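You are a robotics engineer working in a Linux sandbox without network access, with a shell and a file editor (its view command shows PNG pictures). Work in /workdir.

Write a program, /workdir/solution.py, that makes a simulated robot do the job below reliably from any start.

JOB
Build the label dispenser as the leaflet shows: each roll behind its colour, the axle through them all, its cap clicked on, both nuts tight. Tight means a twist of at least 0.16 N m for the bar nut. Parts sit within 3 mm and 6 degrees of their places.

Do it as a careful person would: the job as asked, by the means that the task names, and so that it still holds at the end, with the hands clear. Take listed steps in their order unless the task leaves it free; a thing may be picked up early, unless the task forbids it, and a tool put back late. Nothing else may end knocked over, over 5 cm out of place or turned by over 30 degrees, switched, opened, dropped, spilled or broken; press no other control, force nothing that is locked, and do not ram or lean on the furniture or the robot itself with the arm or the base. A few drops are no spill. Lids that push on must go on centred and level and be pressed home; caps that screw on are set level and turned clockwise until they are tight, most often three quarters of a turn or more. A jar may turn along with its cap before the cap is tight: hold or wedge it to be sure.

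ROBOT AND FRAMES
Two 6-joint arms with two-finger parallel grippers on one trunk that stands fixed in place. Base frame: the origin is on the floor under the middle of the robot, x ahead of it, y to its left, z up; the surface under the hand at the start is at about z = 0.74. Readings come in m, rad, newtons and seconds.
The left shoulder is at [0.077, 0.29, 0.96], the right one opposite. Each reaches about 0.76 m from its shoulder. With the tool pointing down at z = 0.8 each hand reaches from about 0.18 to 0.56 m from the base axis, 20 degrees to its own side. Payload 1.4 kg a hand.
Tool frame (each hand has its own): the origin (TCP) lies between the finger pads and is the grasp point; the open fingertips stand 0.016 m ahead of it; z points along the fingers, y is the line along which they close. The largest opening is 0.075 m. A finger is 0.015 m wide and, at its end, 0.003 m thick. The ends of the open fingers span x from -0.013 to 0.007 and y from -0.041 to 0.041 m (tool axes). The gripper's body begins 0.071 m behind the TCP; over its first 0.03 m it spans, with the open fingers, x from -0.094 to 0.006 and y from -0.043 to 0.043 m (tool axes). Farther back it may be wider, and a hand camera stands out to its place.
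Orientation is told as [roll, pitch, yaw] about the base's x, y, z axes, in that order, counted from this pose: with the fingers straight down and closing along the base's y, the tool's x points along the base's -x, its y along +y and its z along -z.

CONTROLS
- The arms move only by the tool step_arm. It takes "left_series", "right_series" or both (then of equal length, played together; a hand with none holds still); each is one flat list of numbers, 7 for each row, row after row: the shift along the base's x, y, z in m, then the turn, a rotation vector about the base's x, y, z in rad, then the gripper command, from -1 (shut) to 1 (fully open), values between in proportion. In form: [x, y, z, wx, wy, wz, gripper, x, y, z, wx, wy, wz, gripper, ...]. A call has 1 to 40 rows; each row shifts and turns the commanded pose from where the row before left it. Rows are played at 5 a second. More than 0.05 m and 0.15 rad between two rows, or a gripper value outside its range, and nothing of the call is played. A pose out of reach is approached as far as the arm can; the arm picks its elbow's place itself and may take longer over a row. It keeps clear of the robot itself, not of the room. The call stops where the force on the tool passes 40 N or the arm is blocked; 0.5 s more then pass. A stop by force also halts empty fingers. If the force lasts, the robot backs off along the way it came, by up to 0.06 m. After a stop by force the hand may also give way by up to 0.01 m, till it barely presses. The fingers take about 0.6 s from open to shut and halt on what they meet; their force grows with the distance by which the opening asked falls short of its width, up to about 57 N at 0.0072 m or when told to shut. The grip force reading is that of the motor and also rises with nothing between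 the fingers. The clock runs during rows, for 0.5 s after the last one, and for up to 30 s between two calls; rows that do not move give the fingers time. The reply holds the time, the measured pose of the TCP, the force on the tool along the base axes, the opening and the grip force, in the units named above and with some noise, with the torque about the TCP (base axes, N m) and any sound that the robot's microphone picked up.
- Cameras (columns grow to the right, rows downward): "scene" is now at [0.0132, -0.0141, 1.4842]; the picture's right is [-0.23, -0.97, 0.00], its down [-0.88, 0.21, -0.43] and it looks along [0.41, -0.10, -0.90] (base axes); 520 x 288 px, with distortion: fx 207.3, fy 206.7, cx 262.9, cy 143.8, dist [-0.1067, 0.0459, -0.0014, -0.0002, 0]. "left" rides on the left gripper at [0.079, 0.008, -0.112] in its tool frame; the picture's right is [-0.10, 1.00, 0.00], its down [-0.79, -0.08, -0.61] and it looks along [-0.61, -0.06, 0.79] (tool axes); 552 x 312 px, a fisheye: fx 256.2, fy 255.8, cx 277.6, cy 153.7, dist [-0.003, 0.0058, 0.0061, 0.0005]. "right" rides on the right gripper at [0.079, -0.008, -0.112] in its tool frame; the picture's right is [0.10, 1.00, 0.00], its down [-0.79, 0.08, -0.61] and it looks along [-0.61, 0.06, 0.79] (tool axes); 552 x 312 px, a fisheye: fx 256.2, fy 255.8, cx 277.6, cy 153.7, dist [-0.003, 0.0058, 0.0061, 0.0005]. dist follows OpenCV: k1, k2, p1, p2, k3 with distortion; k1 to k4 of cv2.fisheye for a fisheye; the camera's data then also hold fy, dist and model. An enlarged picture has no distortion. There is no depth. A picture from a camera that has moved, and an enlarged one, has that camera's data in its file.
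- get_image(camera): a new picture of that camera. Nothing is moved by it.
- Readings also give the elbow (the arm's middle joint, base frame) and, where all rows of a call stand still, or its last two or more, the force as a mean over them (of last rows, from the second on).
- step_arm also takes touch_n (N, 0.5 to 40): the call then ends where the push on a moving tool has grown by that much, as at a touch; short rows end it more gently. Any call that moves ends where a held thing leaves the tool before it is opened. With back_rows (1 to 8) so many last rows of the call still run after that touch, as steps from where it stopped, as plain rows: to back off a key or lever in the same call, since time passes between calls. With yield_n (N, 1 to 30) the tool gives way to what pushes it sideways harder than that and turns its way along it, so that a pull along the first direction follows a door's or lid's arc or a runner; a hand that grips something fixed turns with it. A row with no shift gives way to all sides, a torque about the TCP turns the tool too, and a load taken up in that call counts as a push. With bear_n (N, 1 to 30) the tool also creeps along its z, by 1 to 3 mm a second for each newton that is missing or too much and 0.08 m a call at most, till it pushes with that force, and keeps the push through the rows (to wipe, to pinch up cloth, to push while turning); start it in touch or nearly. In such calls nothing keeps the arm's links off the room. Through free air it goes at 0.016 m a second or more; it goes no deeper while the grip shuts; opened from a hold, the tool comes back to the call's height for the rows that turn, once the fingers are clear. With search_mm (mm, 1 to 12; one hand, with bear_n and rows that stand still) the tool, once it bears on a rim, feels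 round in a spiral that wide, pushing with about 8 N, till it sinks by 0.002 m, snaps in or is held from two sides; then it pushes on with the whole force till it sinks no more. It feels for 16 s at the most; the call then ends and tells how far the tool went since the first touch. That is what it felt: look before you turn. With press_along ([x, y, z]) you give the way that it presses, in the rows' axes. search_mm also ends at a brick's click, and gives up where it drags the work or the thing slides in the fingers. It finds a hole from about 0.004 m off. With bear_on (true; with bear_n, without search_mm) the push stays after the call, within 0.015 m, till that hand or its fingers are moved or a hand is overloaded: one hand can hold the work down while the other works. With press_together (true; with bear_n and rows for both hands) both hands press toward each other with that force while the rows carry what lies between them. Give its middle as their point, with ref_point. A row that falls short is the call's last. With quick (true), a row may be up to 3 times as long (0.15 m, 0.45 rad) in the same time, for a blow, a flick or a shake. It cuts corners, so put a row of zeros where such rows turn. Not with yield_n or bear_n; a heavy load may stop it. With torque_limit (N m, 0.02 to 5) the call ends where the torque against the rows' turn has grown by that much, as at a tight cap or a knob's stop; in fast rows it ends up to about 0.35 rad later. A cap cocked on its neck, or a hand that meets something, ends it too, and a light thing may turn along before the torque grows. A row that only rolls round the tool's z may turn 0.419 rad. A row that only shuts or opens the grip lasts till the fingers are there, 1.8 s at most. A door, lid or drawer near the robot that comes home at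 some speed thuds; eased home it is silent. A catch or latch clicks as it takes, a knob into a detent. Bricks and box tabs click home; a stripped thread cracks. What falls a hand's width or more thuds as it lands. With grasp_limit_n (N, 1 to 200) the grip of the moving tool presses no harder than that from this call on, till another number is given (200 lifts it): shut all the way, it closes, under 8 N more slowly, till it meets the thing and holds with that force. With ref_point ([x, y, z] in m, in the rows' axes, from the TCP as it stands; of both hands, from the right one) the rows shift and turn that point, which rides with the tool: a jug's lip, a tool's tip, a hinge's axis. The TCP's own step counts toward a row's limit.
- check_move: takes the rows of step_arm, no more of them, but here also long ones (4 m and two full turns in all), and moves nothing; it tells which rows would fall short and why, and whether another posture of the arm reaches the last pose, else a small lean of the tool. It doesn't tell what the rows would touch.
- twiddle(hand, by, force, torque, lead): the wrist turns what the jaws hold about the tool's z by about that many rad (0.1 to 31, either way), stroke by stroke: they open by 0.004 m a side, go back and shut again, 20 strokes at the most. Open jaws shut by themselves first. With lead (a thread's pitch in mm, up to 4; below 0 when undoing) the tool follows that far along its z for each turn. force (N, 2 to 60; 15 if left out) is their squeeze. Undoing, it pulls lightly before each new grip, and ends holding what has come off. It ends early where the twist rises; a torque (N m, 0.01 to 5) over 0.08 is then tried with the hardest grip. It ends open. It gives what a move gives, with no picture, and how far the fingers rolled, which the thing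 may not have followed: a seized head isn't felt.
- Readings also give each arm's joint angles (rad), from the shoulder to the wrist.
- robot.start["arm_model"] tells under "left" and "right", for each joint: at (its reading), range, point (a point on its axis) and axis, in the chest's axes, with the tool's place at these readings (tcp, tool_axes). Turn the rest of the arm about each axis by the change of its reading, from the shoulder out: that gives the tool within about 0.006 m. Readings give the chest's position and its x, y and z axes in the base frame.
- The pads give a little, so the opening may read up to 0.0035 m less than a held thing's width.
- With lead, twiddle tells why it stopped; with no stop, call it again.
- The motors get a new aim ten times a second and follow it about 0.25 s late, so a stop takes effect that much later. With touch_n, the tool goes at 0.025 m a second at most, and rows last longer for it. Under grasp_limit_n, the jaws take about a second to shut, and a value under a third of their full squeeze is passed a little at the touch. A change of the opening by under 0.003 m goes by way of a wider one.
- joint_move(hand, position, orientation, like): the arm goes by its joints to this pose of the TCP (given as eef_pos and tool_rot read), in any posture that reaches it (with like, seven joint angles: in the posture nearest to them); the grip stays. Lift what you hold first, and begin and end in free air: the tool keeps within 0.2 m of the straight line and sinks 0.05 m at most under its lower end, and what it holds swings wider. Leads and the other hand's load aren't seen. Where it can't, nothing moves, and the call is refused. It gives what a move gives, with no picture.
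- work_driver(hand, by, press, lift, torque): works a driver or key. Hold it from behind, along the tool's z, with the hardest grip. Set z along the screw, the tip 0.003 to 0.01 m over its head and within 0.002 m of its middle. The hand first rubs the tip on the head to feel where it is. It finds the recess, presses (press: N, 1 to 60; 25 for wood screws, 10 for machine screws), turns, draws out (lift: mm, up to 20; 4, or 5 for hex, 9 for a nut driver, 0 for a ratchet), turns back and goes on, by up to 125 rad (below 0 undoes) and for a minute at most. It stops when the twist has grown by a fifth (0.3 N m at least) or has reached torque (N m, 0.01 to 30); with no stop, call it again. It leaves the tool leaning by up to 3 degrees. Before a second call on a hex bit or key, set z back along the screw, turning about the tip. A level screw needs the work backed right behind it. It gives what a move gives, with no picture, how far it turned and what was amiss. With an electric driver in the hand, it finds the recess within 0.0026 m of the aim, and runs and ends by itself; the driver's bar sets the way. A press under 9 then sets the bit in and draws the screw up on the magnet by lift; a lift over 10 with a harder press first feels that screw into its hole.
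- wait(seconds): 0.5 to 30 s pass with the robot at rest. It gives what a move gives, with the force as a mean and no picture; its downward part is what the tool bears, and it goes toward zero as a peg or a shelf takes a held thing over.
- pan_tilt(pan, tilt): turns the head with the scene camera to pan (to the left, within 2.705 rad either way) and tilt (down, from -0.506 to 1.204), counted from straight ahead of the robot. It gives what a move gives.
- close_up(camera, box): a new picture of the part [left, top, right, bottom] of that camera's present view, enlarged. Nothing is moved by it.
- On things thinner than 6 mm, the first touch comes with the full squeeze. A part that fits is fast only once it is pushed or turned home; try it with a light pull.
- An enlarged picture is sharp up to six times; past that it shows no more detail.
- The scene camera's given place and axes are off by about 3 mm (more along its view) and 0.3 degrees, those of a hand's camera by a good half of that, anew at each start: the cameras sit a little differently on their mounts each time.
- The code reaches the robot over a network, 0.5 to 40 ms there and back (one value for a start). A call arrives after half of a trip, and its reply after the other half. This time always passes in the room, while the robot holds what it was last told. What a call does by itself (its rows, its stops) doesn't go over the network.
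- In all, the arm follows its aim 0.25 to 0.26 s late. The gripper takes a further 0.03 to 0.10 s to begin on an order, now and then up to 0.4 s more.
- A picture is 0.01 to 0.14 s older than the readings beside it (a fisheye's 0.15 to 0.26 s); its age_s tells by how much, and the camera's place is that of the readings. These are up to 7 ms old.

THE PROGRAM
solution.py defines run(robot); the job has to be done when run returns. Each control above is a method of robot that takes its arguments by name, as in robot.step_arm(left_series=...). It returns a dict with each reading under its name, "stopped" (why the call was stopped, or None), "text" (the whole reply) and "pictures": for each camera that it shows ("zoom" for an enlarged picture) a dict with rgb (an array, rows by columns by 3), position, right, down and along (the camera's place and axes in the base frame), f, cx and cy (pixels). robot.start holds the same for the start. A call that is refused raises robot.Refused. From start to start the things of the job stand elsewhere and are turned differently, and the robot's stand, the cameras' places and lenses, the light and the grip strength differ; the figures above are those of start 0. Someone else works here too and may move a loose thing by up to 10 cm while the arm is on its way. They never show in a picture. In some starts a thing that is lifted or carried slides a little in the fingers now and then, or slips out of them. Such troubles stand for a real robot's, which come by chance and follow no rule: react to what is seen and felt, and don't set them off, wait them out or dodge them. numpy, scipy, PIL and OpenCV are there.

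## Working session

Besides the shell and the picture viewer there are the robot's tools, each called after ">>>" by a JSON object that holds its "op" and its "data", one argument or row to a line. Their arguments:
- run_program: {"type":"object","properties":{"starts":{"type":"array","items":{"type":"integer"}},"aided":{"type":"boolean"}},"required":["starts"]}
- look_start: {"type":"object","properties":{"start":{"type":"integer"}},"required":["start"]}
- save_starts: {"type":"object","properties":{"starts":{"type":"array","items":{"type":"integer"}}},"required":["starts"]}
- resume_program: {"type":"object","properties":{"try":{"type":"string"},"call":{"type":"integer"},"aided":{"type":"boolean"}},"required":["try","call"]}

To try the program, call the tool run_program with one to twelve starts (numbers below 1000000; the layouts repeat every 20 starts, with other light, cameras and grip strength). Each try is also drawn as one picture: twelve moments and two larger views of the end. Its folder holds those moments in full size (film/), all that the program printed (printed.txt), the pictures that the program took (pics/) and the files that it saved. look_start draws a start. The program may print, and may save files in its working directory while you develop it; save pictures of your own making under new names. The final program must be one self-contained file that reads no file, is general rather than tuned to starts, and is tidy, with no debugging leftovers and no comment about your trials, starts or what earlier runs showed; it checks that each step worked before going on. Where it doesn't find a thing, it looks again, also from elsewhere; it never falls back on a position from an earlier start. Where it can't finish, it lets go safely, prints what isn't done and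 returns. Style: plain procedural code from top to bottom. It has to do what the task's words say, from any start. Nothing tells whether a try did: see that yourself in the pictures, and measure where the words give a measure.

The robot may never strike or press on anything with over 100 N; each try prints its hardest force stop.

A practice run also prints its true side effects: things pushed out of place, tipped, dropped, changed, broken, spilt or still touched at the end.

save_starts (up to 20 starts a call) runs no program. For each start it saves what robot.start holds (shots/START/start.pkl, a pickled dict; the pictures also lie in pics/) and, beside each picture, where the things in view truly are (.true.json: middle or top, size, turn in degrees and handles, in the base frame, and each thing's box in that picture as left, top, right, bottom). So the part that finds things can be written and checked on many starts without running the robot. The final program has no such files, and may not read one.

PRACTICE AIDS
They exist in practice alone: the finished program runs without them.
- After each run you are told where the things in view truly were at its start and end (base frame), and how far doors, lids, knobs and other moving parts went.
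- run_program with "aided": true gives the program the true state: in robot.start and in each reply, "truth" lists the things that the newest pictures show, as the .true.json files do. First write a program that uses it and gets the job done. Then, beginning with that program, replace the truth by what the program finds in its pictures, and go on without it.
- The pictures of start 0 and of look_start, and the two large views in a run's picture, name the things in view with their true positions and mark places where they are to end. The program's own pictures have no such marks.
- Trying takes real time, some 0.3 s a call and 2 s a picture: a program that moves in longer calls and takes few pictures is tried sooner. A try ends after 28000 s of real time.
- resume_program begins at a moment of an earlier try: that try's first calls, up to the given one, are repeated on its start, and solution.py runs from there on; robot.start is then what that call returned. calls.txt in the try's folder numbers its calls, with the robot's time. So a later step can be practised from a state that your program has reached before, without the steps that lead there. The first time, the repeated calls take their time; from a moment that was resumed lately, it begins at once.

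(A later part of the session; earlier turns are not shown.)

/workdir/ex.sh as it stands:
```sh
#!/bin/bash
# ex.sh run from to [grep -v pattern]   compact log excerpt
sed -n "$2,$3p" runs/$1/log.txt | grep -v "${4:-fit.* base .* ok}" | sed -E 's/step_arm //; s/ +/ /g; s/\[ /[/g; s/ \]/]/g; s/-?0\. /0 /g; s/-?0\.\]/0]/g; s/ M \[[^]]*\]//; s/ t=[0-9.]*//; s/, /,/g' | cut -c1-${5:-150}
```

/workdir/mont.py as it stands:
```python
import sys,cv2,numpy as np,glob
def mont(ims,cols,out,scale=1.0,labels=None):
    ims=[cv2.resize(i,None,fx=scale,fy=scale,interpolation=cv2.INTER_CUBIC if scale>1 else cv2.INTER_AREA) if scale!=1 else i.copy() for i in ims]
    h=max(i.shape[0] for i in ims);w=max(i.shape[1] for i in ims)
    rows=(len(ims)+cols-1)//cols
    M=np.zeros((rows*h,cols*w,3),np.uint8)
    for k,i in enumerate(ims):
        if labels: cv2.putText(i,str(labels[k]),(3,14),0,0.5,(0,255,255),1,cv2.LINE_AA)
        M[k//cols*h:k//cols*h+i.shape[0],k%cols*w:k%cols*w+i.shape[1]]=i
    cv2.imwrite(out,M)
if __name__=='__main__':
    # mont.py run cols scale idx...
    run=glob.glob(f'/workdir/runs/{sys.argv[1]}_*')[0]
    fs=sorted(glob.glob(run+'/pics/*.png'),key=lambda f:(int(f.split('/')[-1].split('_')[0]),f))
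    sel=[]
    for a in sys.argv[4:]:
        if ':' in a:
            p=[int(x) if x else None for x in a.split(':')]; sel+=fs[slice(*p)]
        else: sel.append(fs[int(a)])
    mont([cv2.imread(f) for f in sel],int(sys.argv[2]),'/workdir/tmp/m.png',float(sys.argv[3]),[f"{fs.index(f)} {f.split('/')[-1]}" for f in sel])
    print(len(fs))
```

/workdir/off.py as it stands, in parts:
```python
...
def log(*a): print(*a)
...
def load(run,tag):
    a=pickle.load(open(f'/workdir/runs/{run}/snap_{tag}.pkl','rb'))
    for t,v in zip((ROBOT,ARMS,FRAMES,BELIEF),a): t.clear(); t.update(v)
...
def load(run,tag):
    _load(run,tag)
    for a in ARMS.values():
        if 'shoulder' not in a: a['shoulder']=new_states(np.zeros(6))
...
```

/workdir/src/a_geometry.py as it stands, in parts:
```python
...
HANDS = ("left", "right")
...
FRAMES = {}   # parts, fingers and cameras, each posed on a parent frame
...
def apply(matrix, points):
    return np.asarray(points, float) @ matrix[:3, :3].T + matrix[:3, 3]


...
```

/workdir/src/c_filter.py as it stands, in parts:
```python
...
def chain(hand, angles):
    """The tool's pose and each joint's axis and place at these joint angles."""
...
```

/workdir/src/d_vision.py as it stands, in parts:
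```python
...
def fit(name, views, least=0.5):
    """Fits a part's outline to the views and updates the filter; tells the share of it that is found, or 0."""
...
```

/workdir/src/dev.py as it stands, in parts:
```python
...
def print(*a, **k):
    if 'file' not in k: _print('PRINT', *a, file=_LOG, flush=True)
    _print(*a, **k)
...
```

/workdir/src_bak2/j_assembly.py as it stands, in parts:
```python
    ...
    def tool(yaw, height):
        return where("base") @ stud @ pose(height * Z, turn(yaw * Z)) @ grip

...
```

```bash
cd /workdir && for f in runs/02[457]*/log.txt; do n=$(grep -c "out of reach" $f); [ $n -gt 0 ] && echo $f $n && grep -n "out of reach" $f | sed -E 's/step_arm //; s/ +/ /g; s/\[ /[/g; s/ t=[0-9.]*//; s/, /,/g; s/ M \[[^]]*\]//; s/ F \[[^]]*\]//; s/ d=\[[^]]*\]//; s/hand out of reach,approached as far as the arm can//' | cut -c1-170 | head -4; done
```

```text
runs/024_start42/log.txt 3
716:#323 left n=4 p [0.3087,0.1717,0.8186] gap 0.0213 left : row 3 (row 3: the arm would meet the robot's body; short by 0.009 m and 0.0 rad)
721:#325 left n=3 p [0.3083,0.1715,0.8181] gap 0.0213 left : row 1 (row 1: the arm would meet the robot's body; short by 0.004 m and 0.0 rad)
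725:#327 left n=3 p [0.3083,0.1715,0.8181] gap 0.0213 left : row 1 (row 1: the arm would meet the robot's body; short by 0.003 m and 0.0 rad)
runs/025_start60/log.txt 3
1317:#668 left n=4 p [0.3043,0.1514,0.8261] gap 0.0207 left : row 3 (row 3: the arm would meet the robot's body; short by 0.009 m and 0.0 rad)
1322:#670 left n=3 p [0.3046,0.1518,0.8245] gap 0.0207 left : row 1 (row 1: the arm would meet the robot's body; short by 0.003 m and 0.0 rad)
1326:#672 left n=3 p [0.3045,0.1519,0.8244] gap 0.0207 left : row 1 (row 1: the arm would meet the robot's body; short by 0.003 m and 0.0 rad)
runs/025_start61/log.txt 2
978:#477 left n=5 p [0.3095,0.1626,0.8125] gap 0.0207 left : row 4 (row 4: the arm would meet the robot's body; short by 0.006 m and 0.0 rad)
983:#481 left n=3 p [0.3094,0.1627,0.8124] gap 0.0207 left : row 1 (row 1: the arm would meet the robot's body; short by 0.004 m and 0.0 rad)
runs/025_start62/log.txt 1
826:#373 left n=19 p [0.3319,-0.1483,0.9081] gap 0.0046 left : row 18 (row 18: the arm can't take that pose from this posture; short by 0.003 m and 0.0 rad)
runs/025_start71/log.txt 3
1047:#501 right n=5 p [0.3097,0.1375,0.8189] gap 0.0213 right : row 4 (row 4: the arm would meet the robot's body; short by 0.007 m and 0.0 rad)
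1052:#503 right n=3 p [0.31,0.1374,0.8171] gap 0.0213 right : row 1 (row 1: the arm would meet the robot's body; short by 0.004 m and 0.0 rad)
1056:#505 right n=3 p [0.31,0.1374,0.8171] gap 0.0213 right : row 1 (row 1: the arm would meet the robot's body; short by 0.003 m and 0.0 rad)
runs/027_start76/log.txt 3
1309:#723 left n=4 p [0.3069,0.1642,0.8267] gap 0.0212 left : row 3 (row 3: the arm would meet the robot's body; short by 0.008 m and 0.0 rad)
1314:#725 left n=3 p [0.3069,0.1642,0.8266] gap 0.0212 left : row 1 (row 1: the arm would meet the robot's body; short by 0.004 m and 0.0 rad)
1318:#727 left n=3 p [0.3068,0.1642,0.8266] gap 0.0212 left : row 1 (row 1: the arm would meet the robot's body; short by 0.005 m and 0.0 rad)
runs/027_start80/log.txt 3
1126:#597 left n=4 p [0.3056,0.1501,0.8258] gap 0.0212 left : row 3 (row 3: the arm would meet the robot's body; short by 0.008 m and 0.0 rad)
1131:#599 left n=3 p [0.3055,0.1501,0.8257] gap 0.0212 left : row 1 (row 1: the arm would meet the robot's body; short by 0.004 m and 0.0 rad)
1135:#601 left n=3 p [0.3055,0.1501,0.8257] gap 0.0212 left : row 1 (row 1: the arm would meet the robot's body; short by 0.004 m and 0.0 rad)
runs/027_start81/log.txt 2
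1006:#515 left n=5 p [0.309,0.1645,0.8114] gap 0.0207 left : row 4 (row 4: the arm would meet the robot's body; short by 0.006 m and 0.0 rad)
1075:#553 left n=4 p [0.309,0.2012,0.8116] gap 0.0213 left : row 3 (row 3: the arm would meet the robot's body; short by 0.006 m and 0.0 rad)
```

```bash
cd /workdir && for r in 70 79 80; do n=$(grep -n "PRINT.*sit right" runs/027_start$r/log.txt | head -1 | cut -d: -f1); echo == $r; ./ex.sh 027_start$r $((n-12)) $((n+12)) "fit.* base .* ok\|^#" 150; done
```

```text
== 70
 fit525 roll 6 ['r'] ok 0.755 49 0.382 moved [0 -0.1 0 -0.1 0 0]
 at [-0.03 -0.65 0.34 -0.89 0.07 0.27]
 steer -> 0.65
 fit527 roll 6 ['r'] ok 0.82 50 0.351 moved [0 -0.1 0 0 0 0]
 at [-0.03 -0.75 0.38 -0.92 0.06 0.28]
>> leave right
 fit529 roll 6 ['r','l'] ok 0.776 116 2.67 moved [0.1 -2.8 1.1 2. 0 -0.5]
 sits roll 6 False [0.05 -3.65 1.73 1.08 0.07 -0.25]
PRINT Trying again: the roll 6 does not sit right.
>> withdraw
>> put_in roll 6 [0 -85.5 30 0 0 0] .
 sits roll 6 False [0.05 -3.65 1.73 1.08 0.07 -0.25]
>> plan_route roll 6 [0 -85.5 30 0 0 0] . . . 0.0
 plan right 0.51 False from [328.96 -92.32 809.21 14.35 -14.31 88.87] to [328.94 -88.56 807.59 13.49 -13.49 89.22] 1.1
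>> take roll 6 .
 fit530 roll 6 ['r'] ok 0.968 63 1.38 moved [0.4 0.3 -0.9 -0.1 0 0.1]
>> steer right . . 0.003
 fit531 roll 6 ['r'] ok 0.966 59 1.19 moved [0.2 0 -0.9 -0.1 0 0]
 steer -> 1.47
== 79
 feel_along -> True
 fit413 divider 3 ['l'] ok 0.905 63 0.334 moved [-0.1 0 0.1 0 0 0]
 at [-0.1 0.15 2. -0.05 -0.14 -0.03]
>> leave left
 fit415 divider 3 ['l','r'] ok 0.951 162 2.14 moved [0.2 1.9 0.3 -2.6 0.1 0]
 sits divider 3 False [0.08 1.99 2.24 -2.67 -0.06 0.02]
PRINT Trying again: the divider 3 does not sit right.
>> withdraw
>> put_in divider 3 [0 68. 30 0 0 0] .
 sits divider 3 False [0.08 1.99 2.24 -2.67 -0.06 0.02]
>> plan_route divider 3 [0 68. 30 0 0 0] . . . 0.0
 plan left 0.41 False from [383.18 -25.34 820.19 -2.61 -22.97 0.66] to [383.12 -28.08 817.96 0.02 -22.92 0.1] 0.5
>> take divider 3 .
 fit416 divider 3 ['l'] ok 0.755 106 1.2 moved [-0.7 1.5 -0.4 0 0.2 0]
>> steer left . . 0.003
 fit417 divider 3 ['l'] ok 0.772 101 0.767 moved [-1.1 0.7 -0.5 0.1 0.1 0.1]
 steer -> 2.18
== 80
 feel_along -> True
 fit540 divider 4 ['l'] ok 0.719 64 0.377 moved [-0.1 0 0.1 0 0 0]
 at [-0.46 -0.21 2.64 -0.24 -0.3 -0.09]
>> leave left
 fit542 divider 4 ['l','r'] ok 0.949 157 2.24 moved [0.8 2. 0.1 -2.5 0.1 -0.2]
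 sits divider 4 False [0.3 1.77 2.68 -2.75 -0.19 -0.23]
PRINT Trying again: the divider 4 does not sit right.
>> withdraw
>> put_in divider 4 [0 68. 30 0 0 0] .
 sits divider 4 False [0.3 1.77 2.68 -2.75 -0.19 -0.23]
>> plan_route divider 4 [0 68. 30 0 0 0] . . . 0.0
 plan left 0.14 False from [332.93 -30.41 822.19 -2.75 -11.65 0.2] to [332.69 -32.94 819.52 0.02 -11.46 0.16] 0.5
>> take divider 4 .
 fit543 divider 4 ['l'] ok 0.79 100 1.25 moved [-1.2 0.9 -0.5 -0.1 0.2 0.2]
>> steer left . . 0.003
 fit544 divider 4 ['l'] ok 0.757 107 0.91 moved [-1.2 0.8 -0.2 0.2 0.1 0.1]
 steer -> 2.46
```

```bash
cd /workdir && for r in 79 80; do n=$(grep -n "PRINT.*sit right" runs/027_start$r/log.txt | head -1 | cut -d: -f1); echo == $r; ./ex.sh 027_start$r $((n-19)) $((n-8)) "fit.* base .* ok" 150;  ./ex.sh 027_start$r $((n+20)) $((n+75)) "fit.* base .* ok" 150 | grep "^ at\|sits\|feel_along ->" | head -7; done; grep -h "sits \(divider\|end plate\)" runs/02[57]*/log.txt | sed 's/.*\[//; s/\]//' | awk '{ if ($1*$1+$2*$2<100) print $3}' | sort -n | awk '{a[NR]=$1} END {for (i=0;i<=10;i++) printf "%s ", a[int(1+(NR-1)*i/10)]; print NR}'; grep -h "sits roll" runs/02[57]*/log.txt | sed 's/.*\[//; s/\]//' | awk '{ if ($1*$1+$2*$2<100) print $3}' | sort -n | awk '{a[NR]=$1} END {for (i=0;i<=10;i++) printf "%s ", a[int(1+(NR-1)*i/10)]; print NR}'; grep -h "sits roll" runs/02[57]*/log.txt | sed 's/.*\[//; s/\]//' | awk '{ if ($1*$1+$2*$2<100) print $2}' | sort -n | awk '{a[NR]=$1} END {for (i=0;i<=10;i++) printf "%s ", a[int(1+(NR-1)*i/10)]; print NR}'
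```

```text
== 79
 steer -> 1.66
>> feel_along left . 0.024291060710022953
#566 left n=3 d=[-0.04 -0.08 -4. 0 0 0] p [0.3807,-0.0334,0.8344] F [0.4,0.9,2.2] gap 0.0044 
#567 left n=3 d=[-0.04 -0.08 -4. 0 0 0] p [0.3799,-0.0327,0.83] F [-2.2,3.8,-0.1] gap 0.0044 
#568 left n=3 d=[-0.04 -0.08 -4. 0 0 0] p [0.3798,-0.0329,0.8262] F [-0.6,0.7,1.7] gap 0.0044 
#569 left n=3 d=[-0.04 -0.08 -4. 0 0 0] p [0.38,-0.0328,0.8226] F [-0.7,0.6,0.6] gap 0.0044 
#570 left n=3 d=[-0.04 -0.08 -4. 0 0 0] p [0.3797,-0.0329,0.8194] F [-0.5,0.2,2.2] gap 0.0044 
#571 left n=3 d=[-0.04 -0.08 -4. 0 0 0] p [0.3796,-0.0328,0.818] F [1.7,-2.8,10.7] gap 0.0044 
#572 left n=2 d=[0.04 0.07 3.77 0 0 0] p [0.3796,-0.0329,0.8187] F [-0.4,1.3,4.8] gap 0.0044 
 feel_along -> True
 fit413 divider 3 ['l'] ok 0.905 63 0.334 moved [-0.1 0 0.1 0 0 0]
 at [0.84 0.15 92.24 -0.24 0.07 -0.23]
 at [-3.73 -1.15 22.38 0.36 0.46 0.01]
 at [-3.13 -1.63 16.08 -0.03 0.12 -0.18]
 at [2.06 -0.31 16.62 -0.02 -0.29 0.35]
 at [0.66 1.29 15.36 0.19 -0.06 0.21]
 feel_along -> True
 at [0.7 0.42 2.05 -0.14 0.05 0.04]
== 80
 steer -> 0.82
>> feel_along left . 0.022531727328734312
#713 left n=3 d=[-0.01 -0.04 -4. 0 0 0] p [0.3285,-0.0426,0.8362] F [-0.8,0.0,0.4] gap 0.0043 
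#714 left n=3 d=[-0.01 -0.04 -4. 0 0 0] p [0.3284,-0.0423,0.8337] F [-0.1,0.8,1.6] gap 0.0043 
#715 left n=3 d=[-0.01 -0.04 -4. 0 0 0] p [0.3287,-0.0424,0.8287] F [0.2,-1.1,1.8] gap 0.0043 
#716 left n=3 d=[-0.01 -0.04 -4. 0 0 0] p [0.3283,-0.0427,0.8249] F [-0.2,0.3,-0.1] gap 0.0043 
#717 left n=3 d=[-0.01 -0.04 -4. 0 0 0] p [0.3286,-0.0424,0.8234] F [2.5,-3.5,7.0] gap 0.0043 
#718 left n=3 d=[-0.01 -0.04 -4. 0 0 0] p [0.3285,-0.0424,0.8223] F [1.5,-1.8,13.0] gap 0.0043 
#719 left n=2 d=[0.01 0.05 5.51 0 0 0] p [0.3283,-0.0425,0.8236] F [-1.4,2.4,4.8] gap 0.0043 
 feel_along -> True
 fit540 divider 4 ['l'] ok 0.719 64 0.377 moved [-0.1 0 0.1 0 0 0]
 at [1.86 -0.09 92.51 -0.7 0.4 0.26]
 at [0.44 -0.13 21.31 -0.01 0.09 0.09]
 at [-0.22 0.26 17.72 0.05 0.11 0.02]
 feel_along -> True
 at [-0.47 0.13 3.04 -0.03 0.04 0.03]
 sits divider 4 True [0.04 0.29 2.81 0.12 -0.04 -0.24]
 sits roll 4 False [-50.92 -197.35 -22.39 -0.02 0 0.03]
-0.73 0.08 0.29 0.33 0.49 0.6 0.72 0.91 1.29 1.78 2.81 165
-0.49 0.21 0.41 0.54 0.64 0.72 0.83 0.9 1.06 1.26 74.44 143
-9.03 -1.01 -0.72 -0.53 -0.36 -0.21 -0.01 0.13 0.33 0.7 1.95 143
```

```bash
cd /workdir && cat > t42.py <<'EOF'
exec(open('/workdir/off.py').read())
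import re
rows=[]
for run in ['025_start60','025_start61','025_start71','027_start76','027_start80','027_start81','027_start70']:
    load(run,'s0'); L=open(f'runs/{run}/log.txt').read().split('\n'); blocked=None; seen=set()
    for l in L:
        if l.startswith('#'): blocked=l.split()[3] if "robot's body" in l else None
        m=re.match(r'\s+fit(\d+) ',l)
        if m and os.path.exists(f'runs/{run}/dump/f{m[1]}.pkl'):
            arms=pickle.load(open(f'runs/{run}/dump/f{m[1]}.pkl','rb'))[3]
            for h in HANDS:
                key=h,tuple(arms[h]['angles'].round(2))
                if key in seen: continue
                seen.add(key); tool,ax,P=chain(h,arms[h]['angles']); cam=apply(tool,FRAMES[h+' camera']['local'][:3,3])
                rows.append((min(P[3:,0].min(),cam[0]),run,h,blocked==h,(P[3]*1e3).round(),(P[4]*1e3).round(),(cam*1e3).round(),(apply(tool,(-0.09,0,-0.08))*1e3).round(),(tool[:3,3]*1e3).round()))
for r in [r for r in rows if r[3]][:14]: print(*r[1:])
print()
for r in sorted([r for r in rows if not r[3] and abs(r[5][1])<250],key=lambda r:r[0])[:14]: print(*r[1:])
EOF
OMP_NUM_THREADS=1 python t42.py
```

```text
025_start60 left True [ 213.  178. 1050.] [ 269.  133. 1006.] [174. 161. 870.] [330. 153. 944.] [305. 151. 826.]
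025_start60 left True [ 213.  178. 1048.] [ 269.  134. 1004.] [173. 162. 868.] [330. 154. 941.] [304. 152. 824.]
025_start61 left True [ 231.  179. 1043.] [287. 139. 995.] [183. 175. 866.] [343. 157. 928.] [310. 162. 813.]
025_start71 right True [ 247.  122. 1053.] [270. 174. 991.] [181. 131. 869.] [340. 138. 935.] [309. 137. 818.]
025_start71 right True [ 248.  122. 1052.] [271. 174. 990.] [182. 131. 867.] [341. 138. 934.] [310. 137. 817.]
027_start76 left True [ 211.  191. 1049.] [ 270.  148. 1007.] [176. 171. 869.] [331. 169. 944.] [307. 165. 827.]
027_start80 left True [ 213.  178. 1049.] [ 269.  133. 1006.] [175. 161. 869.] [331. 152. 944.] [306. 150. 826.]
027_start81 left True [ 230.  179. 1042.] [286. 140. 994.] [182. 175. 865.] [342. 159. 927.] [309. 165. 812.]
027_start81 left True [ 227.  214. 1041.] [290. 181. 995.] [183. 213. 866.] [343. 195. 927.] [309. 201. 812.]

027_start76 left False [ 115.  -53. 1152.] [ 126. -124. 1109.] [ 66. -74. 966.] [ 202. -132. 1055.] [ 183. -140.  936.]
025_start60 left False [ 117. -103. 1153.] [ 127. -174. 1109.] [  67. -119.  967.] [ 203. -183. 1055.] [ 183. -188.  936.]
027_start80 left False [ 118. -100. 1151.] [ 129. -170. 1106.] [  69. -114.  965.] [ 204. -180. 1051.] [ 183. -185.  933.]
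025_start71 left False [ 132. -105. 1141.] [ 145. -181. 1106.] [  70. -164.  969.] [ 221. -192. 1046.] [ 188. -227.  936.]
027_start70 left False [ 130.   -1. 1147.] [ 146.  -69. 1102.] [ 82. -11. 962.] [ 219.  -75. 1046.] [200. -74. 927.]
025_start61 left False [ 141. -105. 1141.] [ 154. -171. 1091.] [  92. -100.  957.] [ 226. -177. 1033.] [ 205. -167.  915.]
025_start61 left False [ 141. -105. 1141.] [ 154. -172. 1091.] [  93. -101.  957.] [ 226. -177. 1034.] [ 205. -168.  915.]
027_start81 left False [ 144. -107. 1141.] [ 158. -174. 1092.] [  95. -104.  957.] [ 229. -180. 1034.] [ 208. -171.  916.]
027_start81 left False [ 144. -107. 1142.] [ 158. -174. 1093.] [  95. -104.  958.] [ 230. -180. 1034.] [ 208. -171.  916.]
027_start76 left False [ 111.  270. 1172.] [ 179.  229. 1146.] [ 182.  308. 1003.] [ 192.  158. 1088.] [223. 180. 974.]
027_start76 left False [ 111.  270. 1174.] [ 180.  231. 1147.] [ 182.  309. 1005.] [ 192.  159. 1090.] [223. 180. 976.]
027_start76 left False [ 111.  270. 1173.] [ 180.  231. 1147.] [ 182.  309. 1004.] [ 192.  159. 1090.] [223. 181. 975.]
027_start76 left False [ 112.  270. 1174.] [ 180.  231. 1147.] [ 183.  309. 1005.] [ 193.  160. 1090.] [224. 181. 976.]
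027_start76 left False [ 112.  271. 1170.] [ 181.  231. 1144.] [ 185.  309. 1001.] [ 193.  160. 1087.] [226. 181. 973.]
```

```bash
cd /workdir && python rp.py 027_start80 2 1.3 541 542
```

```text
541 base 0.73 {'share': np.float64(0.7338129496402878), 'count': 139, 'surprise': np.float64(0.9442728230744901)} [ 0. -0. -0. -0. -0. -0.]
542 divider 4 0.96 {'share': np.float64(0.9554140127388535), 'count': 157, 'surprise': np.float64(2.233748678656081)} [ 0.76  2.01  0.03 -2.47  0.1  -0.08]
```

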